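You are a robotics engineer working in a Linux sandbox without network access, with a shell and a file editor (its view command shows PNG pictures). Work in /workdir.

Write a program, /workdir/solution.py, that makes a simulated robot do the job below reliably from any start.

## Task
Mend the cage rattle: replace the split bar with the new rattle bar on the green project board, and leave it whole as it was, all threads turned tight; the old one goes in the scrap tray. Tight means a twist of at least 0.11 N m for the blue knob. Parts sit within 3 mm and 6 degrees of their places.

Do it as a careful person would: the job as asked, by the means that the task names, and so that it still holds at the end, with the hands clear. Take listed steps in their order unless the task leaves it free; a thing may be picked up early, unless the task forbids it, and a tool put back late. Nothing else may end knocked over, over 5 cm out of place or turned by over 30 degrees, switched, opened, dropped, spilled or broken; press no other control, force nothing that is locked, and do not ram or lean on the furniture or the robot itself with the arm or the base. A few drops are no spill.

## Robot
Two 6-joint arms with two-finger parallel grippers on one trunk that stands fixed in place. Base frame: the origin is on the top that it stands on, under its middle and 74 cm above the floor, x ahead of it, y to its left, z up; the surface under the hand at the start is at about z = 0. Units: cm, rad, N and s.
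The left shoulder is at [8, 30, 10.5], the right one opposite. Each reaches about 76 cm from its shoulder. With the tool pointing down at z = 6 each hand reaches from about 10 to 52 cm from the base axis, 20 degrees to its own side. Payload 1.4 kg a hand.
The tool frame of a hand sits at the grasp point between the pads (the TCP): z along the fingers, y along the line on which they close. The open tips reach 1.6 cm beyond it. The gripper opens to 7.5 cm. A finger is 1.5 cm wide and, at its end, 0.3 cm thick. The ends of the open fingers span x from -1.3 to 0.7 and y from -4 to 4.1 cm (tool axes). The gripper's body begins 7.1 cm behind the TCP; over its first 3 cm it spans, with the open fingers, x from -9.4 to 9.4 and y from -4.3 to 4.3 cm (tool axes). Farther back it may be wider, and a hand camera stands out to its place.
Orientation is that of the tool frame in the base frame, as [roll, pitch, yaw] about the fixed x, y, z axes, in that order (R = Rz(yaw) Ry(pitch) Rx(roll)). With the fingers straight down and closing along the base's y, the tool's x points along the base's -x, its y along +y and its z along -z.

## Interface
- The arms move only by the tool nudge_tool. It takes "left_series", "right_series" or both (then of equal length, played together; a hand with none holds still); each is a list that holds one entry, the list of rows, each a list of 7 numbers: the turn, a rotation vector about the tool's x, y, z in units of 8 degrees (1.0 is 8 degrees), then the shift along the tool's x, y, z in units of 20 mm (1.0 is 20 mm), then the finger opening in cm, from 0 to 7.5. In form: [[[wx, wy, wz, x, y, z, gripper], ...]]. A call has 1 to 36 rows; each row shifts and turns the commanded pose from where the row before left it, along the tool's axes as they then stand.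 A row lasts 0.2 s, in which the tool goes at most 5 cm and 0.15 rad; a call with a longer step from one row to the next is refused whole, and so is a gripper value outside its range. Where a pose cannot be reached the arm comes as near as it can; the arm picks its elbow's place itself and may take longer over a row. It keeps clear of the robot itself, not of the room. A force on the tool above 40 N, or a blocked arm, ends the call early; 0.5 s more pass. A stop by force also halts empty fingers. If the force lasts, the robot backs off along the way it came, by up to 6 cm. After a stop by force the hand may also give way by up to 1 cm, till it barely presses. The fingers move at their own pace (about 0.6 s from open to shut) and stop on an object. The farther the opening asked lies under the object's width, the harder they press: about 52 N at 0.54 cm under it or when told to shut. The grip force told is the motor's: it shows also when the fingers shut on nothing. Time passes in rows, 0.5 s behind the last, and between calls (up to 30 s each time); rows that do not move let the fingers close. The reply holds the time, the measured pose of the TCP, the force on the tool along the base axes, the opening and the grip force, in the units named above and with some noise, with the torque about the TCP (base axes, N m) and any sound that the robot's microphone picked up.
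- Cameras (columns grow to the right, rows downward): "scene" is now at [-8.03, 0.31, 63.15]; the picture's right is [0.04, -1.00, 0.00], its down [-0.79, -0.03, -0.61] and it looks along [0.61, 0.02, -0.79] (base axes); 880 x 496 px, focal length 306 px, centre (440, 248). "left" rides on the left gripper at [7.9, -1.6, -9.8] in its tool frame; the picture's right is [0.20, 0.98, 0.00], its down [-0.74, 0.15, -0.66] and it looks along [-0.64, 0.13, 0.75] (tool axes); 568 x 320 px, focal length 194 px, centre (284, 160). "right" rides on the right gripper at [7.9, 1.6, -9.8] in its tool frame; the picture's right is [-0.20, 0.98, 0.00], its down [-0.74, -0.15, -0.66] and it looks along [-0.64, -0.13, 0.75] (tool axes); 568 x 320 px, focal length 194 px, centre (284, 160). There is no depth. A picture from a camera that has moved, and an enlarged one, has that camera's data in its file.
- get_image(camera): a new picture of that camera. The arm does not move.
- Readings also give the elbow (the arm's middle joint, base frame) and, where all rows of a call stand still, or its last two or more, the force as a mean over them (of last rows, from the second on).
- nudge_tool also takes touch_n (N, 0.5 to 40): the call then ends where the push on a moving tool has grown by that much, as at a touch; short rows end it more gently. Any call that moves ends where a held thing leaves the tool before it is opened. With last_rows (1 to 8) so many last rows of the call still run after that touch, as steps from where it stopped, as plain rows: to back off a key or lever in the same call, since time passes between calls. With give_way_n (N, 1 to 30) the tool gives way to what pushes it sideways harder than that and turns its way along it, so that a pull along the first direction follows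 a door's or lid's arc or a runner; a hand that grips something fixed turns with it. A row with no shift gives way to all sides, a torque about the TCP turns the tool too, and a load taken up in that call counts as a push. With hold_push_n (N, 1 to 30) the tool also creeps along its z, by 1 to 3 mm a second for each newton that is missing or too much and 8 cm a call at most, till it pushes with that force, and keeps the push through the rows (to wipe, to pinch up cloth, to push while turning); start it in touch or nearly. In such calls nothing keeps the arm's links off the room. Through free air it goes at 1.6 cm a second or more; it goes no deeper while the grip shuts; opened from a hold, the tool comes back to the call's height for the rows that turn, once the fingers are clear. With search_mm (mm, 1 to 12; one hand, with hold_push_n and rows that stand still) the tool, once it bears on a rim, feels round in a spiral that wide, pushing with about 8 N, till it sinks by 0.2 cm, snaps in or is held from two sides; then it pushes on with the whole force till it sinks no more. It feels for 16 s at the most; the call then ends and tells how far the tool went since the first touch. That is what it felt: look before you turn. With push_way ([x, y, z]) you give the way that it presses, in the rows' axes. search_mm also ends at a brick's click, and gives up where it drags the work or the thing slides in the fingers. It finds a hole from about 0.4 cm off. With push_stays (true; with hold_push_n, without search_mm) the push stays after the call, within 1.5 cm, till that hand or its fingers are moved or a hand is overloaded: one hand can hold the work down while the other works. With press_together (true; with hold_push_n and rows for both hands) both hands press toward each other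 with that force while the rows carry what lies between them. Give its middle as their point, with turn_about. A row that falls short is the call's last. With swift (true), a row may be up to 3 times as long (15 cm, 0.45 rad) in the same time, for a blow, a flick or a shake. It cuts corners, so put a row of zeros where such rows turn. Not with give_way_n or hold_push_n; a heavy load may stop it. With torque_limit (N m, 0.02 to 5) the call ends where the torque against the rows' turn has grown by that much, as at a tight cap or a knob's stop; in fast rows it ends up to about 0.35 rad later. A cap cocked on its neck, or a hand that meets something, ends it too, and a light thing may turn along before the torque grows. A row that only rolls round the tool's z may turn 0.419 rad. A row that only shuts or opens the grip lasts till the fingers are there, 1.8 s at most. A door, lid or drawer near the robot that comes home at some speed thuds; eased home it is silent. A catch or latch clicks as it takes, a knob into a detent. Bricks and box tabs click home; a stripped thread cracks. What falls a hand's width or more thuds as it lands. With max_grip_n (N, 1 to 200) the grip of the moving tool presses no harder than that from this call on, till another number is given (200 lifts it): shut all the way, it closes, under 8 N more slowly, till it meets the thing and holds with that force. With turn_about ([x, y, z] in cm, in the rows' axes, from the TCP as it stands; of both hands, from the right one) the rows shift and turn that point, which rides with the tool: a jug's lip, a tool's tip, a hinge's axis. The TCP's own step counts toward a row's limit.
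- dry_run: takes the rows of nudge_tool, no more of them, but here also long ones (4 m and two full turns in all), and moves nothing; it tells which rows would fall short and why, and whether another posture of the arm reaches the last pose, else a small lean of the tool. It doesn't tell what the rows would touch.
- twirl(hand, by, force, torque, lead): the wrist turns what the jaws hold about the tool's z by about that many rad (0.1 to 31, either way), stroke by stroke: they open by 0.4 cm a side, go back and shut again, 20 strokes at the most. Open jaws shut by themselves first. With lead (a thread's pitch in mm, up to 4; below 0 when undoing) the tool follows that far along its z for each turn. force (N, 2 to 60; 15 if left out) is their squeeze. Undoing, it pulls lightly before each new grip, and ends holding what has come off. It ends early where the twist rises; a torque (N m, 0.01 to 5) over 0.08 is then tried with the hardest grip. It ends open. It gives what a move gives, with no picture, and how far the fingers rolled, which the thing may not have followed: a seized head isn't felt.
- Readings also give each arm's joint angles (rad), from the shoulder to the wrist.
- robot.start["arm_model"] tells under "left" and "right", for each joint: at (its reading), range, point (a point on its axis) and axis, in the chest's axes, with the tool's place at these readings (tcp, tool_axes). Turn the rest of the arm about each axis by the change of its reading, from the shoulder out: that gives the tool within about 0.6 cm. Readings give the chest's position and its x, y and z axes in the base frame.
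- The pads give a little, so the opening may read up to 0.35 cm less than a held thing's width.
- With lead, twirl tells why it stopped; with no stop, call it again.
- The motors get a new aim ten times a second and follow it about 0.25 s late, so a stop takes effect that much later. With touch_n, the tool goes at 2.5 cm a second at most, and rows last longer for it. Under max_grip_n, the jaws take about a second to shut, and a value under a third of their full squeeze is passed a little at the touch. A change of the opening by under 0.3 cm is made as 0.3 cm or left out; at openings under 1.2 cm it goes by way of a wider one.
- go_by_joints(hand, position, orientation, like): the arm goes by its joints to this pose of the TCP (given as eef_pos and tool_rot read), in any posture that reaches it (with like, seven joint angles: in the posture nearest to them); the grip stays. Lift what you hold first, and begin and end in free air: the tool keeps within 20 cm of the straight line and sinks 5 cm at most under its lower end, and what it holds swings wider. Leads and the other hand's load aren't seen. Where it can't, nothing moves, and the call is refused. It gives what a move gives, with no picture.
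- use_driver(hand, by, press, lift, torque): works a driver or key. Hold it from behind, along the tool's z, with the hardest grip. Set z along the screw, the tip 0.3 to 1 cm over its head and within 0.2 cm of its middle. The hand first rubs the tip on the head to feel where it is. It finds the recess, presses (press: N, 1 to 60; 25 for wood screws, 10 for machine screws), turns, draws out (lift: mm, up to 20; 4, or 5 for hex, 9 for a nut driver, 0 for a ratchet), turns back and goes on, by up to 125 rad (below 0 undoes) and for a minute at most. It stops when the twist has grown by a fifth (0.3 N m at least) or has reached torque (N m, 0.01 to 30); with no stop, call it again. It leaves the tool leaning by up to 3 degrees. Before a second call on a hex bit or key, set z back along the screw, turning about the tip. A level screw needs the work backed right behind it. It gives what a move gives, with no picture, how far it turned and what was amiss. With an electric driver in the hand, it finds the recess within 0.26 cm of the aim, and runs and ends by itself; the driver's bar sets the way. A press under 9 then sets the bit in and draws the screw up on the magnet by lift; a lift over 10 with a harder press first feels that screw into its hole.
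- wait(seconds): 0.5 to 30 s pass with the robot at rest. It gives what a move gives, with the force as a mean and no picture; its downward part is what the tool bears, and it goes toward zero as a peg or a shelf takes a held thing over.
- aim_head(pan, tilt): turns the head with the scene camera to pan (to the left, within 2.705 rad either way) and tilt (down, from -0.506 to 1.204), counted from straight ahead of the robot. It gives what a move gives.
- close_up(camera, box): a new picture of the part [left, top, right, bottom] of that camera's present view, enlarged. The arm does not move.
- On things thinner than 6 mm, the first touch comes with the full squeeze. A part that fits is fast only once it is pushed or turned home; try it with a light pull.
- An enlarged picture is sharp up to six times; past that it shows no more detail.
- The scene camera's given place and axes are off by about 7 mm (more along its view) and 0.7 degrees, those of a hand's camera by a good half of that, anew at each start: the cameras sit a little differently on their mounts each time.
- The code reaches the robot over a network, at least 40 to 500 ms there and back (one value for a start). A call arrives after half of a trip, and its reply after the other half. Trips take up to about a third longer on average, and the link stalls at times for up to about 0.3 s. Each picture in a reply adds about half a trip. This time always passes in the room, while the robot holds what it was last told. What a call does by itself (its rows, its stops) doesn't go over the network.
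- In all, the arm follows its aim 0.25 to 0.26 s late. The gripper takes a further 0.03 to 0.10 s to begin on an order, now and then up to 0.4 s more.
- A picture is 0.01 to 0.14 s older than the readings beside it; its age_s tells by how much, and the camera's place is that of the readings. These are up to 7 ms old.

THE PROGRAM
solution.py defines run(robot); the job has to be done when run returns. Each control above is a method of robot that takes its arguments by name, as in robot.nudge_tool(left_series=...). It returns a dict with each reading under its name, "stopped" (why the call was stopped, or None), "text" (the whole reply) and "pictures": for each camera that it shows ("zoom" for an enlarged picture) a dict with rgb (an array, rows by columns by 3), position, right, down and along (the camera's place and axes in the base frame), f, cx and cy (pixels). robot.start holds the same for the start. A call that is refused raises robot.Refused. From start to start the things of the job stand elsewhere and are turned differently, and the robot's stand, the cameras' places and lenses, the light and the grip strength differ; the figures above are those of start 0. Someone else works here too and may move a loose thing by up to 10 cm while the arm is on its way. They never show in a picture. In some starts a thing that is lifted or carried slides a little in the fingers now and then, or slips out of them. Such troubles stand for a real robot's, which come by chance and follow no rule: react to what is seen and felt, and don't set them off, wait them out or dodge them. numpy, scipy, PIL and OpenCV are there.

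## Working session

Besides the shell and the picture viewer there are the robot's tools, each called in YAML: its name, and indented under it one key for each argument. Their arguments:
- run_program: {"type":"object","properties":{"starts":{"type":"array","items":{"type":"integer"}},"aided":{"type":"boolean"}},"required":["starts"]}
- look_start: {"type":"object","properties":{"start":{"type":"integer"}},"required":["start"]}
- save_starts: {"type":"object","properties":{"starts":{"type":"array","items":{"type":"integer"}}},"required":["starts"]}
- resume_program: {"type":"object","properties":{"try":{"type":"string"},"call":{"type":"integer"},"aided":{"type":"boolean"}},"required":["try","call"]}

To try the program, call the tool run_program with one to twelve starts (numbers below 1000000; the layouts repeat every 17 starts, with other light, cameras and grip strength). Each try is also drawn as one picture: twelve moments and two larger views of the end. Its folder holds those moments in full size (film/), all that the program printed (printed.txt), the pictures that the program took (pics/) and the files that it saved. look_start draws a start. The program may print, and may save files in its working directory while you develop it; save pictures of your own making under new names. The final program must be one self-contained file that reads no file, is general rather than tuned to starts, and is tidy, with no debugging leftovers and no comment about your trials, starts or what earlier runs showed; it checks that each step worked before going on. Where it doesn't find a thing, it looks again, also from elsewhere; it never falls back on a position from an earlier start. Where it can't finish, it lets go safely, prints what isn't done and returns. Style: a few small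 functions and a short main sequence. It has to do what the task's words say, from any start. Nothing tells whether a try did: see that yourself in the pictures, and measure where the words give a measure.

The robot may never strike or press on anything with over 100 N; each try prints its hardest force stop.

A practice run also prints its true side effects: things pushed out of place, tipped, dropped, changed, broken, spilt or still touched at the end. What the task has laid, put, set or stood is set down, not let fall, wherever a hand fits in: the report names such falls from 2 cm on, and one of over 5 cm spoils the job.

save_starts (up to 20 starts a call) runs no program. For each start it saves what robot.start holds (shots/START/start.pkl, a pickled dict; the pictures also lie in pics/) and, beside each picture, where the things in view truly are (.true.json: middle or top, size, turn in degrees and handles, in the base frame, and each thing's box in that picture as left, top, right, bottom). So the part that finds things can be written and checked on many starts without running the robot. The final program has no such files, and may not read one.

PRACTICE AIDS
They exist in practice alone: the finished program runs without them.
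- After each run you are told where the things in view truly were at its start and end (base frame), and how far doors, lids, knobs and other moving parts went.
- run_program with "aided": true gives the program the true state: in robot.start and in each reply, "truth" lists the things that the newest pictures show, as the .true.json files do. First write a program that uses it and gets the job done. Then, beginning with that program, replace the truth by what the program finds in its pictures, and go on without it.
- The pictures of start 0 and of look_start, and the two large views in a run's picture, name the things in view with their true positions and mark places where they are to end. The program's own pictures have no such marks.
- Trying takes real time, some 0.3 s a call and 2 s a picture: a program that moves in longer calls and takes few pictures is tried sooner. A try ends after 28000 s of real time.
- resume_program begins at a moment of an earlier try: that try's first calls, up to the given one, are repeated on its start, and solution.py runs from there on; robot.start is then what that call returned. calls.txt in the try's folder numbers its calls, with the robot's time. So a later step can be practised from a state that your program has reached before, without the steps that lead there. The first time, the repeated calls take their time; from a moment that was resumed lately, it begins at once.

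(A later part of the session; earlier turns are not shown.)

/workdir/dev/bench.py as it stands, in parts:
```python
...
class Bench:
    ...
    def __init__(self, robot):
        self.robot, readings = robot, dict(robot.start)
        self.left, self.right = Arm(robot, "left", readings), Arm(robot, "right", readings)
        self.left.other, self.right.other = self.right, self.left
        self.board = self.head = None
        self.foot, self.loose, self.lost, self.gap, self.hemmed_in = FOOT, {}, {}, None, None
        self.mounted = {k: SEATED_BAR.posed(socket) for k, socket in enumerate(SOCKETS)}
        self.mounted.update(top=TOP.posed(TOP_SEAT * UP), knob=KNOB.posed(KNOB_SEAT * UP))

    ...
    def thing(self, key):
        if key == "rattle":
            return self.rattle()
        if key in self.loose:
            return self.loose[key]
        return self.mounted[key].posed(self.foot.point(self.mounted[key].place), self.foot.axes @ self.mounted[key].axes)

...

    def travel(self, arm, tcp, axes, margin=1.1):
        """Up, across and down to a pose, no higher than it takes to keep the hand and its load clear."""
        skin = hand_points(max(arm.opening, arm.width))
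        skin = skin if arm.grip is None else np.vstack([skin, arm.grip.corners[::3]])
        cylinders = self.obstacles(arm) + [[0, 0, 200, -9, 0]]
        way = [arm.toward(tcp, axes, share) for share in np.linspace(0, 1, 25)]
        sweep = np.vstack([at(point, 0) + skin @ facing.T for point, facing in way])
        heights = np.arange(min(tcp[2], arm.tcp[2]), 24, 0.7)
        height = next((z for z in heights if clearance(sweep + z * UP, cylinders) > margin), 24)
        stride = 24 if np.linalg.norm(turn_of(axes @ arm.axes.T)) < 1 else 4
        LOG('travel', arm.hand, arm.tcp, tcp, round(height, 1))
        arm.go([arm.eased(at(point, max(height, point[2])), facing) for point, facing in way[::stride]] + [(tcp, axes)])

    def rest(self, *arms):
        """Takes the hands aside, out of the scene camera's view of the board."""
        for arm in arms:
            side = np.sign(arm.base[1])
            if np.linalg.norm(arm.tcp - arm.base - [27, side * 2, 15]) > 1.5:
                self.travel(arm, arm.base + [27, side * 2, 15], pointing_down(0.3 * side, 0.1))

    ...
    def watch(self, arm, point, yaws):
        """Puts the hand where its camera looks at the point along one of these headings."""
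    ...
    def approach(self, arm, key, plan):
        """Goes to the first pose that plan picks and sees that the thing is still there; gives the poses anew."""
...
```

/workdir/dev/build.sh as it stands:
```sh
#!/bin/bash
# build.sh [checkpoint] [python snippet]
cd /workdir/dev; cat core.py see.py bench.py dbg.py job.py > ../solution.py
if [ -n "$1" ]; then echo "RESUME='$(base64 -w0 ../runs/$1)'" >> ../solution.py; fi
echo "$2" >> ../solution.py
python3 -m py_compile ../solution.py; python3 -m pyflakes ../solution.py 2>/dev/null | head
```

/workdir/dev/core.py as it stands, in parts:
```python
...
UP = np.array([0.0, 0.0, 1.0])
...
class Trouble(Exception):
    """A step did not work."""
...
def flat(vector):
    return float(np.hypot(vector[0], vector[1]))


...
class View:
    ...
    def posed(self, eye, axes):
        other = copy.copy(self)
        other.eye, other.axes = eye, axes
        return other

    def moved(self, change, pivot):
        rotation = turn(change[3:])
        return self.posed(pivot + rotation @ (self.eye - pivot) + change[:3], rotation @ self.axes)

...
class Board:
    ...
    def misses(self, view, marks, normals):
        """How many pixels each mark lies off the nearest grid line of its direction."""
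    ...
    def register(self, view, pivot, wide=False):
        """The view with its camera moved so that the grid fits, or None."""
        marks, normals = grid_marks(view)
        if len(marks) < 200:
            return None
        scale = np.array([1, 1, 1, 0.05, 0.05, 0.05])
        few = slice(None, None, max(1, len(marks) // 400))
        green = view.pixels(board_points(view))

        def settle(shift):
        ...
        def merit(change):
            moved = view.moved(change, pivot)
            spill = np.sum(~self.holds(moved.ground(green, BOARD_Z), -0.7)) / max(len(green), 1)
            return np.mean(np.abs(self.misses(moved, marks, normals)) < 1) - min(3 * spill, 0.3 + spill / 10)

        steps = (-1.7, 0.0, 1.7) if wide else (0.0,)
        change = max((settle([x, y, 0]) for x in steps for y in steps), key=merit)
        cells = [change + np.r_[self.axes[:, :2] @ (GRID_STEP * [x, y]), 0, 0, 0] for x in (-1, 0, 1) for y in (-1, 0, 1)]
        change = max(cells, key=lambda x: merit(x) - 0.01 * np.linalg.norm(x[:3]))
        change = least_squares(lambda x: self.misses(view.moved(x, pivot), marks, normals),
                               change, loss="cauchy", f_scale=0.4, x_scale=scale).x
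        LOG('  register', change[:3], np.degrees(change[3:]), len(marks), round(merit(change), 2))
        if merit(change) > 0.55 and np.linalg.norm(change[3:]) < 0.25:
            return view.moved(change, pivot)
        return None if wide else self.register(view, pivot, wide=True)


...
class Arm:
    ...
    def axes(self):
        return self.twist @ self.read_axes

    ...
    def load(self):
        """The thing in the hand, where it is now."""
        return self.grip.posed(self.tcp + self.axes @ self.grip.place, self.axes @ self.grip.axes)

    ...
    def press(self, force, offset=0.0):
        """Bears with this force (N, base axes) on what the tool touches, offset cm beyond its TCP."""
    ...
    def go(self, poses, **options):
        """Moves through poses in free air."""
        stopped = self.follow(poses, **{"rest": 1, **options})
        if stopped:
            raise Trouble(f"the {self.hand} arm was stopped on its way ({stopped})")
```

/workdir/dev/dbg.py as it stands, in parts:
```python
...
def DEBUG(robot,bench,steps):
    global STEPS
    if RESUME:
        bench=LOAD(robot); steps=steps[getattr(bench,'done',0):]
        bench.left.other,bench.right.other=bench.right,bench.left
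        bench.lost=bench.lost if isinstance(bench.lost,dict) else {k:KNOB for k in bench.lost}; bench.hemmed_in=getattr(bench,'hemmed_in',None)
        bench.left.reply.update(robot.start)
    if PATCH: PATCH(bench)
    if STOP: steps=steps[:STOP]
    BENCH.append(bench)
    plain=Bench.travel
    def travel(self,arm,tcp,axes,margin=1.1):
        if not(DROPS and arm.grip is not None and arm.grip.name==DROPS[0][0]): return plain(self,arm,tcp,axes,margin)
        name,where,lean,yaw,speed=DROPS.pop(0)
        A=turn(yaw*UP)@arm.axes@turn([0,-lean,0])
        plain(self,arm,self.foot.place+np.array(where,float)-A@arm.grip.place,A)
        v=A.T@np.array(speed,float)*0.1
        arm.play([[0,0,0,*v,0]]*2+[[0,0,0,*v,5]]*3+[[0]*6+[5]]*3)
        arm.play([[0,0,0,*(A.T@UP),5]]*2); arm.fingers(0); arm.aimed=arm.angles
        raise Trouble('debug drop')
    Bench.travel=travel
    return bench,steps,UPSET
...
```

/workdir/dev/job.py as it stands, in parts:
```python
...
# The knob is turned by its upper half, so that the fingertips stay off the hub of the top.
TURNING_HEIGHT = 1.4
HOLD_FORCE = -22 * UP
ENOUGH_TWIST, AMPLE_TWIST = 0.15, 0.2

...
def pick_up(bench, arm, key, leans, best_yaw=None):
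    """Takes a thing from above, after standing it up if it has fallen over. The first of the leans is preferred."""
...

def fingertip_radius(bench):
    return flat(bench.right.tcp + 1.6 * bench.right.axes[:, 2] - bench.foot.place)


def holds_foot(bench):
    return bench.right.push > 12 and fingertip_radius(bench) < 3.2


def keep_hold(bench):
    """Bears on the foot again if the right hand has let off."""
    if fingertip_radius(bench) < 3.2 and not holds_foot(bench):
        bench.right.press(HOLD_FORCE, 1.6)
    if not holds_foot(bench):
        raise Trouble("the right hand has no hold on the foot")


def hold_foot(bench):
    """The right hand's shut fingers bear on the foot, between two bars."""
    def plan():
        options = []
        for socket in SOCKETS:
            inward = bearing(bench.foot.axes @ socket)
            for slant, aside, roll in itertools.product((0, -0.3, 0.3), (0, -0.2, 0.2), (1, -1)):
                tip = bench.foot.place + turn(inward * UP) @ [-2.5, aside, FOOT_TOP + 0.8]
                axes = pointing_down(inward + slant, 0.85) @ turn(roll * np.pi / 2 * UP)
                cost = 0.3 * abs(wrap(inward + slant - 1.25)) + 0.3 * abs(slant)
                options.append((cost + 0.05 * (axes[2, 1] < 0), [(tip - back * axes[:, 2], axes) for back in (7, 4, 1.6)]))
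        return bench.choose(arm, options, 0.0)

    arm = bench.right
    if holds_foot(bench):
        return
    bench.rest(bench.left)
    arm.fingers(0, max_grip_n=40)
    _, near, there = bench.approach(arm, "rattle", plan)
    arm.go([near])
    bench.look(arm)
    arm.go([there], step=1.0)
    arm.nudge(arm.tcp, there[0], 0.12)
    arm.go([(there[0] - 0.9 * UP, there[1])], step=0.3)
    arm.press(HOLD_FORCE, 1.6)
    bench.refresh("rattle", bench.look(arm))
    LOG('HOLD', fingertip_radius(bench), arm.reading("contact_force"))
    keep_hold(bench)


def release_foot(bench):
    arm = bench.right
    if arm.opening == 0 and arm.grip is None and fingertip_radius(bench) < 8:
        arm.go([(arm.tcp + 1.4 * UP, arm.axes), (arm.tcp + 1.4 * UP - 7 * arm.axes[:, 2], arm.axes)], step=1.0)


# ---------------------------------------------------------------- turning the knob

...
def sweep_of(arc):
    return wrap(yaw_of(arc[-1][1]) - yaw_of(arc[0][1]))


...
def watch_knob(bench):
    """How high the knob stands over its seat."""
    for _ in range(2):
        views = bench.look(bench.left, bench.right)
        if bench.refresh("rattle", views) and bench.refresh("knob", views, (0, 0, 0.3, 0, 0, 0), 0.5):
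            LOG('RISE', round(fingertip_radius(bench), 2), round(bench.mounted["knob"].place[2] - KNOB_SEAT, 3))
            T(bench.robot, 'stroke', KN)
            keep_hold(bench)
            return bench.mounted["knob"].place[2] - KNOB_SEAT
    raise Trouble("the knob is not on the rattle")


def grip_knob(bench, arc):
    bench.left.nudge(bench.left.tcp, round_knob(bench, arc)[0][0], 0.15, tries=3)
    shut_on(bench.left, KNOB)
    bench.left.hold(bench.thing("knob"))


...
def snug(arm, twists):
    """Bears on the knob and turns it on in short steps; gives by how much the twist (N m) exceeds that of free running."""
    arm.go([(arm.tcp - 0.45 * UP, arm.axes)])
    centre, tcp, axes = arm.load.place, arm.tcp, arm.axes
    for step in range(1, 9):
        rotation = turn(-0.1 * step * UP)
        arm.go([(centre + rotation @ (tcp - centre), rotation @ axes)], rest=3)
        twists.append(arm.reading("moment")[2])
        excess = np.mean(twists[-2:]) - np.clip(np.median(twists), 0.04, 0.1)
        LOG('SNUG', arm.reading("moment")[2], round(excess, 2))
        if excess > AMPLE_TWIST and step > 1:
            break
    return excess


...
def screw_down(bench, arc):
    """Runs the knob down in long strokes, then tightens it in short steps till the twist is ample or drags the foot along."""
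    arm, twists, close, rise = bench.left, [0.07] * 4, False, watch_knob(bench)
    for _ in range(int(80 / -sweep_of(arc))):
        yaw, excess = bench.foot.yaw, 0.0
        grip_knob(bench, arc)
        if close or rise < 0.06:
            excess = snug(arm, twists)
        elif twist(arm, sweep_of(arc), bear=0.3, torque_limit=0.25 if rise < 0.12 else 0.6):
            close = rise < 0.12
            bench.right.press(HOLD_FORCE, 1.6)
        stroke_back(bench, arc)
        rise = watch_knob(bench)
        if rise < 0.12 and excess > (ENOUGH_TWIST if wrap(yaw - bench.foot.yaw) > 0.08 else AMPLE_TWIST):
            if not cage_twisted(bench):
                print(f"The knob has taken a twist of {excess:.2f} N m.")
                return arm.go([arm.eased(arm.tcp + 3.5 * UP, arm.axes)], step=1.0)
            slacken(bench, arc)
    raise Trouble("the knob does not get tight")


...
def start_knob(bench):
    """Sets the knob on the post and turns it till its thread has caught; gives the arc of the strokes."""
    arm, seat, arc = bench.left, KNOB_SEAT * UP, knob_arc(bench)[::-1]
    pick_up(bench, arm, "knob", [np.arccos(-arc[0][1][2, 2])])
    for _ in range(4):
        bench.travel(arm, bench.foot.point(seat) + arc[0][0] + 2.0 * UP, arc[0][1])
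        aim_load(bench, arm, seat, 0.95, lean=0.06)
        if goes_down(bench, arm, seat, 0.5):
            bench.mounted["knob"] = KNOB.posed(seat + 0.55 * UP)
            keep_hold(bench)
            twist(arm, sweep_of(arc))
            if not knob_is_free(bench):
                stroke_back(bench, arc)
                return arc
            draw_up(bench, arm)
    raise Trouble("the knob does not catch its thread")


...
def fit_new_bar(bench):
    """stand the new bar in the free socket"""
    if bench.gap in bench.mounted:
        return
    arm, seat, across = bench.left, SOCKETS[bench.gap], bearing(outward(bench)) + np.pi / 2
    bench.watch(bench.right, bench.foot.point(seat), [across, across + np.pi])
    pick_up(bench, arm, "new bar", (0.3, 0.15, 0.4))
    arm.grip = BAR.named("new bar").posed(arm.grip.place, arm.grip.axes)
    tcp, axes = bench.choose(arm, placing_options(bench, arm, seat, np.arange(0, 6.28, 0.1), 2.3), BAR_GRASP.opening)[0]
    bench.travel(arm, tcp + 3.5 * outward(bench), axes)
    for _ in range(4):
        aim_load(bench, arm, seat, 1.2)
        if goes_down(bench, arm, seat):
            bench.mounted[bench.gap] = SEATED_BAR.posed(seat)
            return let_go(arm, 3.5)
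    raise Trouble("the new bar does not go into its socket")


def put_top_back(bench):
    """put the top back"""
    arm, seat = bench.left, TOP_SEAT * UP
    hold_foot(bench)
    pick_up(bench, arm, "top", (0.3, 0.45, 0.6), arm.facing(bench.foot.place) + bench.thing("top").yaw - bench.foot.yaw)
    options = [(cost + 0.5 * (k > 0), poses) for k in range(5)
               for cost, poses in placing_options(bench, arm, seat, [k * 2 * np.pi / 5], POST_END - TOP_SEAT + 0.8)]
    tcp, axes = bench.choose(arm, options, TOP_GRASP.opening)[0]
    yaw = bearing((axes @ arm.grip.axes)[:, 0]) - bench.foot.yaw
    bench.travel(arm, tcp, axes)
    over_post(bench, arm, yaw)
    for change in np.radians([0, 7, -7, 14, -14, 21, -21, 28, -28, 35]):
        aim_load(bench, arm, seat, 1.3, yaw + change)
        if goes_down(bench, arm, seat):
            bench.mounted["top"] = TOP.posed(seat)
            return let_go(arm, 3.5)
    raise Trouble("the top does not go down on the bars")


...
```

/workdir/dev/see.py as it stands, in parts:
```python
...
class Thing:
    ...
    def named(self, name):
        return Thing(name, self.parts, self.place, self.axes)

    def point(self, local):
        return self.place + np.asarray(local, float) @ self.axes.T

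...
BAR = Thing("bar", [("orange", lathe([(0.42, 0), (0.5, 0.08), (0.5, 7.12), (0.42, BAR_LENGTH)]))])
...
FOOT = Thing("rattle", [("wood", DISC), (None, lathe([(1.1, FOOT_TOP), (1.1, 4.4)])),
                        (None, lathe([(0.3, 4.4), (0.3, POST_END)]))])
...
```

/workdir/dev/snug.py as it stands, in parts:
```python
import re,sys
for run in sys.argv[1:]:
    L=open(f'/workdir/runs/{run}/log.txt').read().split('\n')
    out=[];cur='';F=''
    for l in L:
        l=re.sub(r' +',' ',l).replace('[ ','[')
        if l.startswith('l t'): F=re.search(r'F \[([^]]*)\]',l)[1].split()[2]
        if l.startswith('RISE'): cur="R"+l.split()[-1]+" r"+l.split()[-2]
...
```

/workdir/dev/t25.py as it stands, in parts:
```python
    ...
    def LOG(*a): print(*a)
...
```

```bash
cd /workdir/dev; mkdir -p bak8; cp *.py bak8/; python3 - <<'E'
import re
def sub(f,a,b,n=1):
    s=open(f).read(); assert s.count(a)>=1,(f,a); assert n is None or s.count(a)==n,(f,a,s.count(a)); open(f,'w').write(s.replace(a,b))
# B
sub('core.py','''        change = least_squares(lambda x: self.misses(view.moved(x, pivot), marks, normals),
                               change, loss="cauchy", f_scale=0.4, x_scale=scale).x
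        LOG('  register', change[:3], np.degrees(change[3:]), len(marks), round(merit(change), 2))
        if merit(change) > 0.55 and np.linalg.norm(change[3:]) < 0.25:
            return view.moved(change, pivot)
''','''        final = least_squares(lambda x: self.misses(view.moved(x, pivot), marks, normals),
                              change, loss="cauchy", f_scale=0.4, x_scale=scale)
        doubt = np.sqrt(np.trace(np.linalg.inv(final.jac.T @ final.jac + np.diag(scale ** -2))[:3, :3]))
        LOG('  register', final.x[:3], np.degrees(final.x[3:]), len(marks), round(merit(final.x), 2), 'doubt %.3f' % doubt)
        if merit(final.x) > 0.55 and doubt < 0.2 and np.linalg.norm(final.x[3:]) < 0.25:
            return view.moved(final.x, pivot)
''')
sub('core.py','"""The view with its camera moved so that the grid fits, or None."""','"""The view with its camera moved so that the grid fits; None if it shows too little of the grid to be sure."""')
# A
sub('bench.py','''        self.foot, self.loose, self.lost, self.gap, self.hemmed_in = FOOT, {}, {}, None, None
''','''        self.foot, self.loose, self.lost = FOOT, {}, {}
        self.gap, self.hemmed_in, self.in_cage = None, None, False
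''')
sub('bench.py','''        """Up, across and down to a pose, no higher than it takes to keep the hand and its load clear."""
''','''        """Up, across and down to a pose, no higher than it takes to keep the hand and its load clear."""
        if arm is self.right:
            self.leave_cage()
''')
sub('bench.py','''    def travel(self, arm, tcp, axes, margin=1.1):''','''    def leave_cage(self):
        """Draws the right hand's fingers out from between the bars, if that is where they are."""
        arm, inside, self.in_cage = self.right, self.in_cage, False
        if inside:
            arm.go([(arm.tcp + 1.4 * UP - back * arm.axes[:, 2], arm.axes) for back in (0, 7)], step=1.0)

    def travel(self, arm, tcp, axes, margin=1.1):''')
s=open('job.py').read()
a=s.index('def fingertip_radius'); b=s.index('def hold_foot')
s=s[:a]+'''def holds_foot(bench):
    """True if the right hand bears on the foot; it presses anew if it has let off."""
    arm = bench.right
    if not bench.in_cage or flat(arm.tcp + 1.6 * arm.axes[:, 2] - bench.foot.place) > 3.2:
        return False
    if arm.push < 12:
        arm.press(HOLD_FORCE, 1.6)
    return arm.push > 12


def keep_hold(bench):
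    if not holds_foot(bench):
        raise Trouble("the right hand has no hold on the foot")


'''+s[b:]
a=s.index('def release_foot'); b=s.index('# ---------------------------------------------------------------- turning the knob')
s=s[:a]+s[b:]
open('job.py','w').write(s)
sub('job.py','''    _, near, there = bench.approach(arm, "rattle", plan)
    arm.go([near])
''','''    _, near, there = bench.approach(arm, "rattle", plan)
    bench.in_cage = True
    arm.go([near])
''')
sub('job.py',"LOG('HOLD', fingertip_radius(bench), arm","LOG('HOLD', flat(arm.tcp + 1.6 * arm.axes[:, 2] - bench.foot.place), arm")
sub('job.py',"round(fingertip_radius(bench), 2)","round(flat(bench.right.tcp + 1.6 * bench.right.axes[:, 2] - bench.foot.place), 2)")
sub('job.py','''    bench.rest(bench.left)
    release_foot(bench)
    bench.rest(bench.right)
''','''    bench.rest(bench.left, bench.right)
''',2)
sub('job.py','''    bench.rest(bench.left)
    release_foot(bench)
''','''    bench.rest(bench.left)
    bench.leave_cage()
''')
sub('job.py','''    pick_up(bench, arm, "knob", [np.arccos(-arc[0][1][2, 2])])
''','''    pick_up(bench, arm, "knob", [np.arccos(-arc[0][1][2, 2])])
    hold_foot(bench)
''')
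sub('job.py','''bench.thing("top").yaw - bench.foot.yaw)
''','''bench.thing("top").yaw - bench.foot.yaw)
    hold_foot(bench)
''')
# C
sub('job.py','TURNING_HEIGHT = 1.4\nHOLD_FORCE = -22 * UP\nENOUGH_TWIST, AMPLE_TWIST = 0.15, 0.2','TURNING_HEIGHT = 1.35\nHOLD_FORCE, FIRM_HOLD_FORCE = -22 * UP, -28 * UP\nRISING_TWIST, ENOUGH_TWIST, AMPLE_TWIST = 0.12, 0.15, 0.19')
sub('job.py','''    centre, tcp, axes = arm.load.place, arm.tcp, arm.axes
    for step in range(1, 9):''','''    centre, tcp, axes, hard_steps = arm.load.place, arm.tcp, arm.axes, 0
    for step in range(1, 9):''')
sub('job.py','''        if excess > AMPLE_TWIST and step > 1:
''','''        hard_steps += excess > RISING_TWIST
        if hard_steps > 2 or step > 1 and excess > AMPLE_TWIST:
''')
sub('job.py','''    for _ in range(int(80 / -sweep_of(arc))):
        yaw, excess = bench.foot.yaw, 0.0
        grip_knob(bench, arc)
        if close or rise < 0.06:
            excess = snug(arm, twists)
''','''    yaw = bench.foot.yaw
    for _ in range(int(80 / -sweep_of(arc))):
        excess = 0.0
        grip_knob(bench, arc)
        if close or rise < 0.06:
            bench.right.press(FIRM_HOLD_FORCE, 1.6)
            excess = snug(arm, twists)
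''')
sub('dbg.py',"        bench.left.reply.update(robot.start)\n","        bench.left.reply.update(robot.start)\n        bench.in_cage=getattr(bench,'in_cage',bench.right.opening==0 and bench.right.grip is None and flat(bench.right.tcp-bench.foot.place)<6)\n")
E
grep -n "release_foot\|fingertip_radius" *.py | grep -v "^final\|^t[0-9]"; python3 t25.py | grep -v "^   "; ./build.sh 061_start122/ck_put_top_back.pkl
```

```text
job_v4.py:236:def release_foot(bench):
job_v4.py:468:    release_foot(bench)
job_v5.py:160:def fingertip_radius(bench):
job_v5.py:165:    return bench.right.reading("contact_force")[2] > 10 and fingertip_radius(bench) < 3.2
job_v5.py:194:    LOG('HOLD', fingertip_radius(bench), arm.reading("contact_force"))
job_v5.py:199:def release_foot(bench):
job_v5.py:201:    if arm.opening == 0 and arm.grip is None and fingertip_radius(bench) < 8:
job_v5.py:243:            LOG('RISE', round(fingertip_radius(bench), 2), round(bench.mounted["knob"].place[2] - KNOB_SEAT, 3))
job_v5.py:523:    release_foot(bench)
job_v5.py:589:    release_foot(bench)
job_v5.py:612:    release_foot(bench)
job_v6.py:168:def fingertip_radius(bench):
job_v6.py:173:    return bench.right.reading("contact_force")[2] > 10 and fingertip_radius(bench) < 3.2
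job_v6.py:202:    LOG('HOLD', fingertip_radius(bench), arm.reading("contact_force"))
job_v6.py:207:def release_foot(bench):
job_v6.py:209:    if arm.opening == 0 and arm.grip is None and fingertip_radius(bench) < 8:
job_v6.py:251:            LOG('RISE', round(fingertip_radius(bench), 2), round(bench.mounted["knob"].place[2] - KNOB_SEAT, 3))
job_v6.py:526:    release_foot(bench)
job_v6.py:589:    release_foot(bench)
job_v6.py:612:    release_foot(bench)
376 [ 25.93 -29.97  24.28] 270
  register [-0.41  1.69 -0.29] [-1.3  -0.67 -0.04] 270 0.95 doubt 0.431
  register [-0.41  1.69 -0.29] [-1.3  -0.67 -0.04] 270 0.95 doubt 0.431
381 [ 25.93 -29.97  24.28] 272
  register [-0.52  1.75 -0.22] [-1.42 -0.72 -0.21] 272 0.94 doubt 0.467
  register [-0.52  1.75 -0.22] [-1.42 -0.72 -0.21] 272 0.94 doubt 0.467
389 [ 25.94 -29.96  24.28] 286
  register [-0.41  1.7  -0.28] [-1.31 -0.62 -0.04] 286 0.91 doubt 0.441
  register [-0.41  1.7  -0.28] [-1.31 -0.62 -0.04] 286 0.91 doubt 0.441
395 [ 25.94 -29.96  24.27] 276
  register [-0.39  1.69 -0.21] [-1.29 -0.44 -0.05] 276 0.93 doubt 0.436
  register [-0.39  1.69 -0.21] [-1.29 -0.44 -0.05] 276 0.93 doubt 0.436
405 [ 25.94 -29.93  24.27] 286
  register [-0.61  3.48  4.45] [-5.8   6.81 -3.85] 286 0.73 doubt 0.583
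  register [-0.43  1.69 -0.23] [-1.35 -0.55 -0.14] 286 0.92 doubt 0.448
411 [24.88 -8.17  9.27] 1403
  register [-0.41  2.    0.48] [-0.64 -0.73 -1.27] 1403 0.94 doubt 0.008
```

```bash
cd /workdir/dev; python3 - <<'E'
def sub(f,a,b,n=1):
    s=open(f).read(); assert s.count(a)==n,(f,a,s.count(a)); open(f,'w').write(s.replace(a,b))
sub('job.py','''    bench.watch(bench.right, bench.foot.point(seat), [across, across + np.pi])
    pick_up(bench, arm, "new bar", (0.3, 0.15, 0.4))
    arm.grip = BAR.named("new bar").posed(arm.grip.place, arm.grip.axes)
''','''    pick_up(bench, arm, "new bar", (0.3, 0.15, 0.4))
    arm.grip = BAR.named("new bar").posed(arm.grip.place, arm.grip.axes)
    bench.watch(bench.right, bench.foot.point(seat), [across, across + np.pi])
''')
E
./build.sh 061_start122/ck_put_top_back.pkl 'def PATCH(b): b.loose["knob"]=b.loose["knob"].posed(b.loose["knob"].place+[4,-6,0])'
```

```text
(no output)
```

resume_program:
  try: "061_start122"
  call: 382
  aided: true

```text
start 122: the program ran to its end; ended at 1079 s after 272 calls; force stops 0; side effects: none; picture: runs/062_start122/film.png
truly, at the start (base frame, cm): rattle bar middle [26.3, 3.6, 4.8], turned 90.0 degrees; rattle bar middle [26.3, 0.4, 4.8], turned 90.0 degrees; rattle bar middle [28.5, 15.0, 4.4], turned 90.0 degrees; rattle top middle [28.5, 2.0, 8.7], turned 90.0 degrees; blue knob middle [28.5, 2.0, 11.1], turned 90.0 degrees; rattle scrap top [28.5, -12.5, 1.2], turned 90.0 degrees; scrap tray middle [28.5, -12.5, 1.9], turned 90.0 degrees; rattle foot middle [28.5, 2.0, 5.7], turned 90.0 degrees; green project board middle [28.5, 2.0, 1.2], turned 90.0 degrees; pink t-shirt middle [13.9, 50.7, 3.2], its own corners (two of the hem, then the upper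 outer ends) [[24.1, 53.4, 0.2], [15.2, 54.9, 0.1], [6.6, 57.9, 0.3], [17.7, 41.4, 0.1]], the middle of its top edge [4.3, 47.3, 0.9], 23% lying open
truly, at the end (base frame, cm): red rattle ring middle [29.6, 1.8, 3.0], turned 82.0 degrees; rattle bar middle [27.6, 3.6, 4.8], turned 82.0 degrees; rattle bar middle [27.2, 0.5, 4.8], turned 93.0 degrees; rattle bar middle [30.1, -0.9, 4.8], turned 80.0 degrees; rattle top middle [29.6, 1.7, 8.7], turned 82.0 degrees; blue knob middle [29.6, 1.8, 11.1], turned 79.0 degrees; split bar middle [28.5, -12.9, 1.7], turned 129.0 degrees; rattle scrap top [28.8, -12.7, 1.2], turned 90.0 degrees; scrap tray middle [28.8, -12.7, 1.9], turned 90.0 degrees; pink t-shirt middle [13.9, 50.7, 3.2], its own corners (two of the hem, then the upper outer ends) [[24.1, 53.4, 0.2], [15.2, 54.9, 0.1], [6.6, 57.9, 0.3], [17.7, 41.4, 0.1]], the middle of its top edge [4.3, 47.3, 0.9], 23% lying open; rattle foot middle [29.6, 1.8, 5.7], turned 82.0 degrees; green project board middle [28.8, 1.8, 1.2], turned 90.0 degrees
The knob has taken a twist of 0.19 N m.
The rattle is mended, its knob is tight and the split bar lies in the scrap tray.
```

```bash
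cd /workdir/dev; python3 snug.py 062_start122; grep -n "find\|examine\|HOLD\|TROUBLE\|CAGE\|choose" ../runs/062_start122/log.txt | cut -c1-200; grep TRUTH ../runs/062_start122/log.txt | grep -o "foot \[[^]]*\] y[0-9]*" | uniq -c | head -30; grep TRUTH ../runs/061_start122/log.txt | grep -o "foot \[[^]]*\] y[0-9]*" | uniq -c | head -30; ls ../runs/061_start122
```

```text
== 062_start122
R0.035 r2.59 k181 top1 foot91 0.05(7) 0.06(1) 0.05(6) 0.05(3) 0.07(8) 0.11(6) 0.02(6) 0.11(5)
R0.025 r2.3 k137 top0 foot87 0.06(11) 0.05(11) 0.06(7) 0.03(2) 0.08(8) 0.05(5) 0.06(3) 0.03(7)
R0.027 r2.34 k83 top-2 foot84 0.05(5) 0.03(5) 0.05(5) 0.09(8) 0.07(6) 0.07(6) 0.07(1) 0.08(6)
R0.016 r2.59 k39 top0 foot83 0.05(6) 0.07(6) 0.12(4) 0.14(5) 0.19(6) 0.22(8) 0.27(5) 0.25(8)
R0.013 r2.6 k357 top-1 foot82
1:choose left knob (0.64, 0.26, -0.84) [(array([29.22,  3.57, 12.26]), -109, np.float64(0.3)), (array([29.07,  3.58, 12.26]), -79, np.float64(0.3)), (array([28.94,  3.52, 12.26]), -49, np.float64(0.3)
2:choose left knob (4.19, 0.71, np.float64(0.0)) [(array([38.72, 15.26,  6.26]), -24, np.float64(0.3)), (array([38.72, 15.26,  2.76]), -24, np.float64(0.3))]
9:find knob 0 [39.02 14.99  0.8 ] yaw 64.6 [0. 0. 1.] 0.03
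14:choose left None (14.03, 0.13, np.float64(0.72)) [(array([29.62, 35.25, 13.  ]), -69, np.float64(0.7))]
18:choose right None (2.0, 0.89, np.float64(0.34)) [(array([33.99,  6.31, 13.  ]), 86, np.float64(0.7))]
26:examine knob (20, 29) 3 [34.96 21.12  1.89] [-0.01  0.    1.  ] 0.99 0.99
27:examine knob (20, 29) 3 [34.84 21.08  1.74] [-0.97 -0.25 -0.01] 0.86 0.79
28:examine knob (20, 29) 3 [34.88 21.12  1.76] [-0.88 -0.47 -0.03] 0.84 0.77
29:TRUTH examined red ring [29.05  3.27  3.  ] y93 t0; yellow ring [29.05  3.27  4.5 ] y93 t0; bar [29.75  5.87  4.8 ] y92 t0; bar [26.85  4.77  4.8 ] y92 t0; bar [26.95  1.57  4.8 ] y94 t0; bar [31.7
30:choose left knob (2.3, 0.73, np.float64(0.0)) [(array([34.7 , 21.2 ,  6.27]), -17, np.float64(0.3)), (array([34.7 , 21.2 ,  2.77]), -17, np.float64(0.3))]
54:choose right None (0.46, 0.36, np.float64(0.16)) [(array([25.69, -3.57,  7.62]), -32, np.float64(0.85)), (array([26.89, -1.66,  5.64]), -32, np.float64(0.85)), (array([27.85, -0.13,  4.06]), -32, n
69:HOLD 2.5889078095714138 [-2.6 -2.  25. ]
453:CAGE [-0.003, 0.01, 0.011, 0.007, 0.013]
462:find rattle 0 [29.98  3.04  0.8 ] yaw -8.5 [0. 0. 1.] 0.97
      1 foot [29.05  3.27  5.7 ] y93
      3 foot [29.15  3.27  5.6 ] y93
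      2 foot [29.25  3.27  5.6 ] y93
      1 foot [29.25  3.27  5.6 ] y92
      5 foot [29.25  3.17  5.6 ] y92
      4 foot [29.35  3.17  5.6 ] y92
      1 foot [29.45  3.17  5.6 ] y91
      1 foot [29.35  3.17  5.6 ] y91
      1 foot [29.45  3.27  5.7 ] y87
      1 foot [29.75  3.17  5.7 ] y84
      1 foot [29.65  3.17  5.6 ] y83
      2 foot [29.75  3.17  5.6 ] y82
      1 foot [29.75  3.17  5.7 ] y82
      1 foot [28.95  3.17  5.7 ] y90
      2 foot [28.95  3.17  5.6 ] y90
      4 foot [28.95  3.07  5.6 ] y90
      2 foot [28.95  3.17  5.6 ] y90
      7 foot [29.05  3.17  5.6 ] y90
      7 foot [28.95  3.17  5.6 ] y90
      3 foot [29.05  3.37  5.7 ] y93
      5 foot [29.05  3.27  5.6 ] y93
      2 foot [29.15  3.27  5.6 ] y92
      2 foot [29.15  3.17  5.6 ] y92
      1 foot [29.25  3.17  5.6 ] y92
      4 foot [29.25  3.17  5.6 ] y91
      4 foot [29.15  3.17  5.6 ] y91
      1 foot [29.15  3.17  5.6 ] y90
      1 foot [29.25  3.17  5.6 ] y90
      2 foot [29.25  3.17  5.6 ] y89
      1 foot [29.45  3.07  5.6 ] y86
      2 foot [30.05  2.77  5.6 ] y73
      1 foot [30.05  2.77  5.7 ] y73
calls.txt
ck_finish.pkl
ck_fit_new_bar.pkl
ck_put_knob_back.pkl
ck_put_top_back.pkl
ck_scrap_split_bar.pkl
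ck_survey.pkl
ck_take_knob_off.pkl
ck_take_top_off.pkl
film
film.png
log.txt
pics
printed.txt
solution.py
```

```bash
cd /workdir/dev; grep -n "^r t\|RISE\|SNUG" ../runs/062_start122/log.txt | sed 's/  */ /g' | awk 'NR>18' | cut -c1-190 | grep -v SNUG | tail -42; sed -n '330,420p' ../runs/062_start122/log.txt | grep -o "oF .*" | uniq | head -60 | tr '\n' ' ' | sed 's/  */ /g; s/oF//g'
```

```text
205:RISE 2.57 0.357
220:RISE 2.57 0.324
233:RISE 2.57 0.292
246:RISE 2.58 0.26
259:RISE 2.58 0.227
272:RISE 2.58 0.197
285:RISE 2.59 0.163
298:RISE 2.58 0.12
311:RISE 2.59 0.095
324:RISE 2.59 0.035
330:r t 963.8 p [28.47 0.25 4.33] yaw -32 z [0.43 0.65] F [-0.1 -1.2 5.8] M [-0.07 -0.03 0.01] w 0.0 10.1 stopped in row 6 (right hand): the arm was blocked (hand on something outside); the 
354:RISE 2.3 0.025
356:r t 985.6 p [27.39 -0.1 2.73] yaw -35 z [0.39 0.63] F [ 1.3 0.1 13.6] M [ 0.06 -0.11 0.01] w 0.0 10.6 ['stops so far: 1'] oF [-0.5, 0.8, 0.2]
357:r t 987.7 p [27.02 -0.37 2.1 ] yaw -35 z [0.37 0.61] F [ 0.6 -0.7 21.1] M [ 0.22 -0.09 0.13] w 0.0 10.0 ['stops so far: 1'] oF [-1.1, 0.9, -0.8]
362:r t 992.0 p [27.63 0.02 3.12] yaw -35 z [0.4 0.64] F [ 1.7 -1.8 6.3] M [-0.06 -0.01 0. ] w 0.0 10.3 stopped in row 5 (right hand): the arm was blocked (hand on something outside); the co
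386:RISE 2.34 0.027
388:r t 1013.7 p [27.38 -0.04 2.56] yaw -36 z [0.38 0.63] F [ 0.4 1. 14.5] M [ 0.09 -0.08 -0.02] w 0.0 10.3 ['stops so far: 2'] oF [-1.9, 2.3, -1.1]
389:r t 1015.5 p [26.92 -0.23 2.14] yaw -36 z [0.37 0.62] F [ 3.9 3.6 17.2] M [ 0.23 -0.11 0.12] w 0.0 9.8 ['stops so far: 2'] oF [-1.3, 2.2, -0.4]
390:r t 1017.2 p [27.11 -0.42 2.01] yaw -37 z [0.37 0.61] F [-2.5 1. 25.5] M [ 0.05 -0.01 0.03] w 0.0 10.7 ['stops so far: 2'] oF [-1.6, 2.5, -0.4]
420:RISE 2.59 0.016
449:RISE 2.6 0.013
459:r t 1074.1 p [24.35 -4.62 8.5 ] yaw -36 z [0.36 0.61] F [-0.3 0.1 -2.7] M [ 0. -0.03 -0.01] w 0.0 9.7 ['stops so far: 2'] oF [1.4, -0.3, 1.4]
461:r t 1078.0 p [ 32.84 -32.05 14.95] yaw -17 z [ 0.08 -0.04] F [-2.9 0.7 -2.3] M [ 0.03 -0.03 -0.08] w 0.0 9.8 ['stops so far: 2'] oF [0.7, 0.5, 0.5]
 [-0.7, 0.8, 2.4]  [-0.4, -2.2, 6.8]  [0.4, -0.4, 5.0]  [0.7, -0.7, 4.6]  [0.8, -1.5, 4.2]  [0.8, 0.3, 5.1]  [0.9, -1.1, 5.5]  [0.1, -1.3, 4.9]  [0.2, -1.5, 4.9]  [0.6, -1.7, 5.3]  [1.0, -0.3, 6.5]  [0.0, -0.9, 4.6]  [-0.5, 0.8, 0.2]  [-1.1, 0.9, -0.8]  [0.2, 0.0, 22.3]  [-0.9, -0.9, 23.1]  [-0.6, -0.4, 2.9]  [0.2, -1.6, 7.1]  [-0.2, -1.4, 5.8]  [1.2, -1.7, 5.7]  [1.7, -0.3, 5.4]  [1.3, -1.2, 5.3]  [1.0, -0.9, 4.7]  [1.1, -1.4, 5.7]  [0.3, -1.0, 5.6]  [1.5, 0.0, 4.4]  [0.2, -2.5, 6.6]  [0.4, -1.3, 5.0]  [-1.9, 2.3, -1.1]  [-1.3, 2.2, -0.4]  [-1.6, 2.5, -0.4]  [-2.5, 0.1, 25.9]  [-2.1, -0.3, 26.1]  [-1.8, -0.1, 26.1]  [-1.3, 1.5, 23.9]  [-2.0, 0.3, 25.8]  [-2.5, 0.6, 26.8]  [-2.3, -0.9, 24.9]  [-2.4, 0.4, 24.5]  [-2.2, -0.4, 25.4]  [-1.9, 0.1, 25.2]  [-2.3, -0.6, 25.2]  [-1.1, 0.0, 25.4]  [-2.1, -1.3, 26.4]  [-1.8, -1.8, 25.7] 
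```

```bash
cd /workdir/dev; python3 - <<'E'
def sub(f,a,b,n=1):
    s=open(f).read(); assert s.count(a)==n,(f,a,s.count(a)); open(f,'w').write(s.replace(a,b))
sub('job.py','HOLD_FORCE, FIRM_HOLD_FORCE = -22 * UP, -28 * UP','HOLD_FORCE = -22 * UP')
sub('job.py','            bench.right.press(FIRM_HOLD_FORCE, 1.6)\n','')
E
grep -h "blocked" ../runs/057*/log.txt ../runs/061*/log.txt | cut -c1-150 | head; grep -h HOLD ../runs/057*/log.txt ../runs/061*/log.txt | sed 's/.*\[//; s/\]//' | awk '{printf "%s ", $3}'; ./build.sh 061_start122/ck_fit_new_bar.pkl 'def PATCH(b): b.loose["top"]=b.loose["top"].posed(b.loose["top"].place+[2,-1.5,0]); b.loose["knob"]=b.loose["knob"].posed(b.loose["knob"].place+[-9,0,0])'
```

```text
20.9 20.1 20.9 23.9 21.1 21.3 25.2 22.8 22.8 20.8 24.1 22.5 21.7 21. 25.3 20.8 23.1 20.1 22. 20.3 22.5 23.1 21.7 24.4 22.6 23.4 20.3 20.9 22.1 24.9 22.8 23.3 22.8 
```

resume_program:
  try: "061_start122"
  call: 322
  aided: true

```text
start 122: the program ran to its end; ended at 1143 s after 381 calls; force stops 0; side effects: none; picture: runs/063_start122/film.png
truly, at the start (base frame, cm): rattle bar middle [26.3, 3.6, 4.8], turned 90.0 degrees; rattle bar middle [26.3, 0.4, 4.8], turned 90.0 degrees; rattle bar middle [28.5, 15.0, 4.4], turned 90.0 degrees; rattle top middle [28.5, 2.0, 8.7], turned 90.0 degrees; blue knob middle [28.5, 2.0, 11.1], turned 90.0 degrees; rattle scrap top [28.5, -12.5, 1.2], turned 90.0 degrees; scrap tray middle [28.5, -12.5, 1.9], turned 90.0 degrees; rattle foot middle [28.5, 2.0, 5.7], turned 90.0 degrees; green project board middle [28.5, 2.0, 1.2], turned 90.0 degrees; pink t-shirt middle [13.9, 50.7, 3.2], its own corners (two of the hem, then the upper outer ends) [[24.1, 53.4, 0.2], [15.2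, 54.9, 0.1], [6.6, 57.9, 0.3], [17.7, 41.4, 0.1]], the middle of its top edge [4.3, 47.3, 0.9], 23% lying open
truly, at the end (base frame, cm): red rattle ring middle [28.7, 1.9, 3.0], turned 89.0 degrees; rattle bar middle [26.5, 3.5, 4.8], turned 89.0 degrees; rattle bar middle [26.5, 0.3, 4.8], turned 91.0 degrees; rattle bar middle [29.5, -0.7, 4.8], turned 89.0 degrees; rattle top middle [28.7, 1.8, 8.7], turned 89.0 degrees; blue knob middle [28.7, 1.9, 11.1], turned 49.0 degrees; split bar middle [28.4, -12.9, 1.7], turned 129.0 degrees; rattle scrap top [28.6, -12.6, 1.2], turned 90.0 degrees; scrap tray middle [28.6, -12.6, 1.9], turned 90.0 degrees; pink t-shirt middle [13.9, 50.7, 3.2], its own corners (two of the hem, then the upper outer ends) [[24.1, 53.4, 0.2], [15.2, 54.9, 0.1], [6.6, 57.9, 0.3], [17.7, 41.4, 0.1]], the middle of its top edge [4.3, 47.3, 0.9], 23% lying open; rattle foot middle [28.7, 1.9, 5.7], turned 90.0 degrees; green project board middle [28.5, 1.9, 1.2], turned 90.0 degrees
The knob has taken a twist of 0.23 N m.
The rattle is mended, its knob is tight and the split bar lies in the scrap tray.
```

```bash
cd /workdir/dev; python3 snug.py 063_start122; grep -n "^find\|^examine\|HOLD\|TROUBLE\|CAGE" ../runs/063_start122/log.txt | cut -c1-160; grep -o "doubt .*" ../runs/063_start122/log.txt | sort | tail -3
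```

```text
== 063_start122
R0.019 r2.66 k179 top1 foot92 0.06(9) 0.08(8) 0.06(9) 0.12(8) 0.03(10) 0.05(7) 0.07(9) 0.09(6)
R0.016 r2.66 k135 top0 foot92 0.08(4) 0.02(5) 0.08(5) 0.06(3) 0.06(0) 0.08(5) 0.07(4) 0.08(6)
R0.018 r2.66 k87 top0 foot92 0.08(4) 0.07(5) 0.09(1) 0.06(4) 0.07(3) 0.09(3) 0.08(8) 0.09(6)
R0.011 r2.64 k31 top-1 foot92 0.07(6) 0.07(0) 0.11(6) 0.13(6) 0.16(6) 0.18(6) 0.18(1) 0.23(6)
R-0.003 r2.64 k347 top-1 foot91 0.17(2) 0.24(4) 0.17(5)
R-0.01 r2.64 k331 top-1 foot90 0.05(8) -0.01(8) 0.14(9) 0.31(9) 0.31(9)
R-0.013 r2.65 k319 top-1 foot90
19:HOLD 2.576272920247402 [-0.7 -2.2 21.7]
27:find top 0 [20.81 11.5   0.8 ] yaw 43.9 [0. 0. 1.] 1.0
133:find knob 0 [25.98 21.15  0.8 ] yaw 64.6 [0. 0. 1.] 0.0
150:examine knob (20, 29) 3 [34.92 21.12  1.89] [0.   0.01 1.  ] 0.99 0.99
151:examine knob (20, 29) 3 [34.72 21.11  1.74] [-1.    0.02 -0.01] 0.84 0.77
152:examine knob (20, 29) 3 [34.85 21.11  1.76] [-0.88 -0.47 -0.04] 0.83 0.76
203:HOLD 2.633158546468635 [ 4.2  6.3 21.1]
671:CAGE [0.0, 0.009, 0.021, 0.005, 0.004]
680:find rattle 0 [29.04  3.14  0.8 ] yaw -1.6 [0. 0. 1.] 0.97
doubt 0.043
doubt 0.046
doubt 0.085
```

```bash
cd /workdir/dev; ./build.sh 061_start104/ck_take_top_off.pkl 'STOP=2
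def PATCH(b):
    for k,d in (("tray",[5,-4,0]),("new bar",[-6,3,0]),("block",[-6,3,0])): b.loose[k]=b.loose[k].posed(b.loose[k].place+d)'
```

```text
(no output)
```

resume_program:
  try: "061_start104"
  call: 236
  aided: true

```text
start 104: the program ran to its end; ended at 646 s after 96 calls; force stops 0; side effects: none; picture: runs/064_start104/film.png
truly, at the start (base frame, cm): red rattle ring middle [38.5, 2.0, 3.0], turned 90.0 degrees; rattle bar middle [36.3, 3.6, 4.8], turned 90.0 degrees; rattle bar middle [36.3, 0.4, 4.8], turned 90.0 degrees; rattle bar middle [38.5, 15.0, 4.4], turned 90.0 degrees; rattle top middle [38.5, 2.0, 8.7], turned 90.0 degrees; blue knob middle [38.5, 2.0, 11.1], turned 90.0 degrees; rattle scrap top [38.5, -12.5, 1.2], turned 90.0 degrees; scrap tray middle [38.5, -12.5, 1.9], turned 90.0 degrees; pink t-shirt middle [23.9, 50.7, 3.2], its own corners (two of the hem, then the upper outer ends) [[34.1, 53.4, 0.2], [25.2, 54.9, 0.1], [16.6, 57.9, 0.3], [27.7, 41.4, 0.1]], the middle of its top edge [14.3, 47.3, 0.9], 23% lying open; rattle foot middle [38.5, 2.0, 5.7], turned 90.0 degrees; green project board middle [38.5, 2.0, 1.2], turned 90.0 degrees
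truly, at the end (base frame, cm): red rattle ring middle [38.8, 2.0, 3.0], turned 92.0 degrees; yellow rattle ring middle [38.8, 2.0, 4.5], turned 92.0 degrees; rattle bar middle [39.5, 4.5, 4.8], turned 94.0 degrees; rattle bar middle [36.6, 3.4, 4.8], turned 94.0 degrees; rattle bar middle [36.7, 0.3, 4.8], turned 97.0 degrees; rattle bar middle [39.7, -0.6, 4.8], turned 94.0 degrees; rattle bar middle [41.5, 2.0, 4.8], turned 92.0 degrees; rattle top middle [30.6, 10.5, 2.1], turned 155.0 degrees; blue knob middle [28.5, 20.5, 1.9], turned -15.0 degrees; split bar middle [38.4, -12.7, 1.7], turned 120.0 degrees; rattle scrap top [38.6, -12.6, 1.2], turned 90.0 degrees; rattle foot middle [38.8, 1.9, 5.7], turned 92.0 degrees; green project board middle [38.6, 1.9, 1.2], turned 90.0 degrees; scrap tray middle [38.6, -12.6, 1.9], turned 90.0 degrees
The rattle is mended, its knob is tight and the split bar lies in the scrap tray.
```

```bash
cd /workdir/dev; grep -n "^find\|^examine\|HOLD\|TROUBLE\|CAGE\|refresh tray\|refresh new\|^HOME\|^choose" ../runs/064_start104/log.txt | cut -c1-170; grep -o "doubt .*" ../runs/064_start104/log.txt | sort | tail -3; grep "^TRUTH" ../runs/064_start104/log.txt | tail -1 | tr ';' '\n' | grep -i "block\|stand\|hold"
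```

```text
4:choose right None (8.36, 0.28, np.float64(0.39)) [(array([ 40.33, -11.63,  13.  ]), -263, np.float64(0.7))]
10:choose right split bar (0.62, 0.22, np.float64(0.18)) [(array([40.97,  3.14, 11.57]), 18, np.float64(0.3)), (array([40.97,  3.14,  8.07]), 18, np.float64(0.3))]
37:choose right tray (10.81, 0.21, np.float64(0.1)) [(array([ 40.75, -16.15,  11.37]), 22, np.float64(0.1)), (array([ 40.75, -16.15,   8.37]), 22, np.float64(0.1)), (arra
41:  refresh tray [ 43.95 -14.93   0.8 ] d [0.63 0.15 0.  ] yaw 0.6 tilt 0.0 share 0.04
44:find tray 0 [ 42.6 -15.1   0.8] yaw 1.6 [0. 0. 1.] 0.0
46:find tray 1 [ 38.33 -11.08   0.8 ] yaw 0.2 [0. 0. 1.] 0.73
47:choose right tray (4.85, 0.28, np.float64(0.1)) [(array([ 35.95, -12.52,  11.37]), 30, np.float64(0.1)), (array([ 35.95, -12.52,   8.37]), 30, np.float64(0.1)), (array
51:  refresh tray [ 38.22 -11.18   0.8 ] d [-0.11 -0.1   0.  ] yaw 0.2 tilt 0.0 share 0.75
66:find split bar 1 [ 35.03 -13.1    1.7 ] yaw 30.3 [0.86 0.5  0.  ] 0.93
69:choose left new bar (2.98, 0.55, np.float64(0.0)) [(array([32.08, 19.4 , 11.17]), -22, np.float64(0.3)), (array([32.08, 19.4 ,  7.67]), -22, np.float64(0.3))]
73:  refresh new bar [33.25 18.68  0.8 ] d [ 1.   -0.65  0.  ] yaw -0.0 tilt 0.0 share 0.11
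76:find new bar 0 [32.25 19.33  0.8 ] yaw 0.0 [0. 0. 1.] 0.0
78:choose left None (8.39, 0.19, np.float64(0.56)) [(array([36.04, 31.29, 13.  ]), -77, np.float64(0.7))]
82:choose right None (2.96, 0.7, np.float64(0.35)) [(array([38.27,  1.69, 13.  ]), 86, np.float64(0.7))]
90:examine new bar (20, 29) 3 [38.33 16.36  4.33] [-0.  0.  1.] 0.78 0.77
92:choose left new bar (4.14, 0.55, np.float64(0.0)) [(array([38.17, 16.43, 11.11]), -23, np.float64(0.3)), (array([38.17, 16.43,  7.61]), -23, np.float64(0.3))]
96:  refresh new bar [38.39 16.34  0.73] d [ 0.06 -0.01  0.  ] yaw -0.0 tilt 0.0 share 0.80
99:  refresh new bar [38.39 16.34  0.73] d [ 0.   -0.01  0.  ] yaw -0.0 tilt 0.0 share 0.79
103:  refresh new bar [38.4  16.33  0.73] d [ 0.01 -0.    0.  ] yaw -0.0 tilt 0.0 share 0.79
119:choose right None (8.36, 0.36, np.float64(0.38)) [(array([ 41.09, -11.77,  13.  ]), 90, np.float64(0.7))]
122:choose left None (0.51, 0.42, 0.03) [(array([40.92,  3.28, 10.19]), -18, np.float64(0.29)), (array([40.92,  3.28,  7.89]), -18, np.float64(0.29))]
167:HOME [ 0.   -0.01  0.11]
doubt 0.057
doubt 0.059
doubt 0.072
```

```bash
cd /workdir/runs; grep -n "^find\|^examine\|TROUBLE" 061_start104/log.txt | cut -c1-140; grep "^TRUTH" 061_start104/log.txt | grep -o "TRUTH [a-z_]*\| top \[[^]]*\] y-*[0-9]*" | tr '\n' ' ' | sed 's/TRUTH/\n/g' | grep -v stroke | head -20; for d in 04[0-9]_* 05[0-9]_*; do [ -f $d/log.txt ] && grep -H "^find \(top\|knob\|new bar\|tray\) 0" $d/log.txt | awk '$NF<0.55' | cut -c1-120; done | head -20
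```

```text
7:find rattle 1 [38.34  3.35  0.8 ] yaw 0.0 [0. 0. 1.] 0.97
9:find tray 1 [ 38.32 -11.08   0.8 ] yaw -0.2 [0. 0. 1.] 0.71
11:find new bar 1 [38.25 16.33  0.8 ] yaw 0.0 [0. 0. 1.] 1.0
448:find split bar 1 [ 34.93 -13.24   1.7 ] yaw 29.8 [0.87 0.5  0.  ] 0.93
1153:find rattle 0 [39.93  2.81  0.8 ] yaw -12.2 [0. 0. 1.] 0.98

 survey  top [38.33  3.35  8.7 ] y90 
 parked  top [38.43  3.25  8.6 ] y90 
 take_knob_off  top [38.43  3.25  8.6 ] y89 
 parked  top [30.33 11.95  2.  ] y155 
 take_top_off  top [30.33 11.95  2.  ] y155 
 laid 
 scrap_split_bar  top [30.33 11.95  2.1 ] y155 
 home  top [30.33 11.95  2.1 ] y155 
 fit_new_bar  top [30.33 11.95  2.1 ] y155 
 home  top [38.73  3.35  9.6 ] y84 
 home  top [38.73  3.25  8.6 ] y90 
 put_top_back  top [38.73  3.25  8.6 ] y91 
 home  top [38.73  3.25  8.6 ] y91 
 put_knob_back  top [39.53  2.85  8.6 ] y77 
 finish  top [39.53  2.85  8.7 ] y78 
042_start5/log.txt:find knob 0 [28.11 19.88  2.22] yaw -158.3 [-0.93 -0.37  0.  ] 0.13
045_start1/log.txt:find new bar 0 [38.51 13.24  0.8 ] yaw 117.2 [0. 0. 1.] 0.06
045_start1/log.txt:find new bar 0 [38.96 11.16  0.8 ] yaw -94.3 [0. 0. 1.] 0.08
045_start1/log.txt:find new bar 0 [38.87 11.2   0.8 ] yaw -93.4 [0. 0. 1.] 0.08
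057_start54/log.txt:find knob 0 [32.8  19.86  0.8 ] yaw 94.7 [0. 0. 1.] 0.0
```

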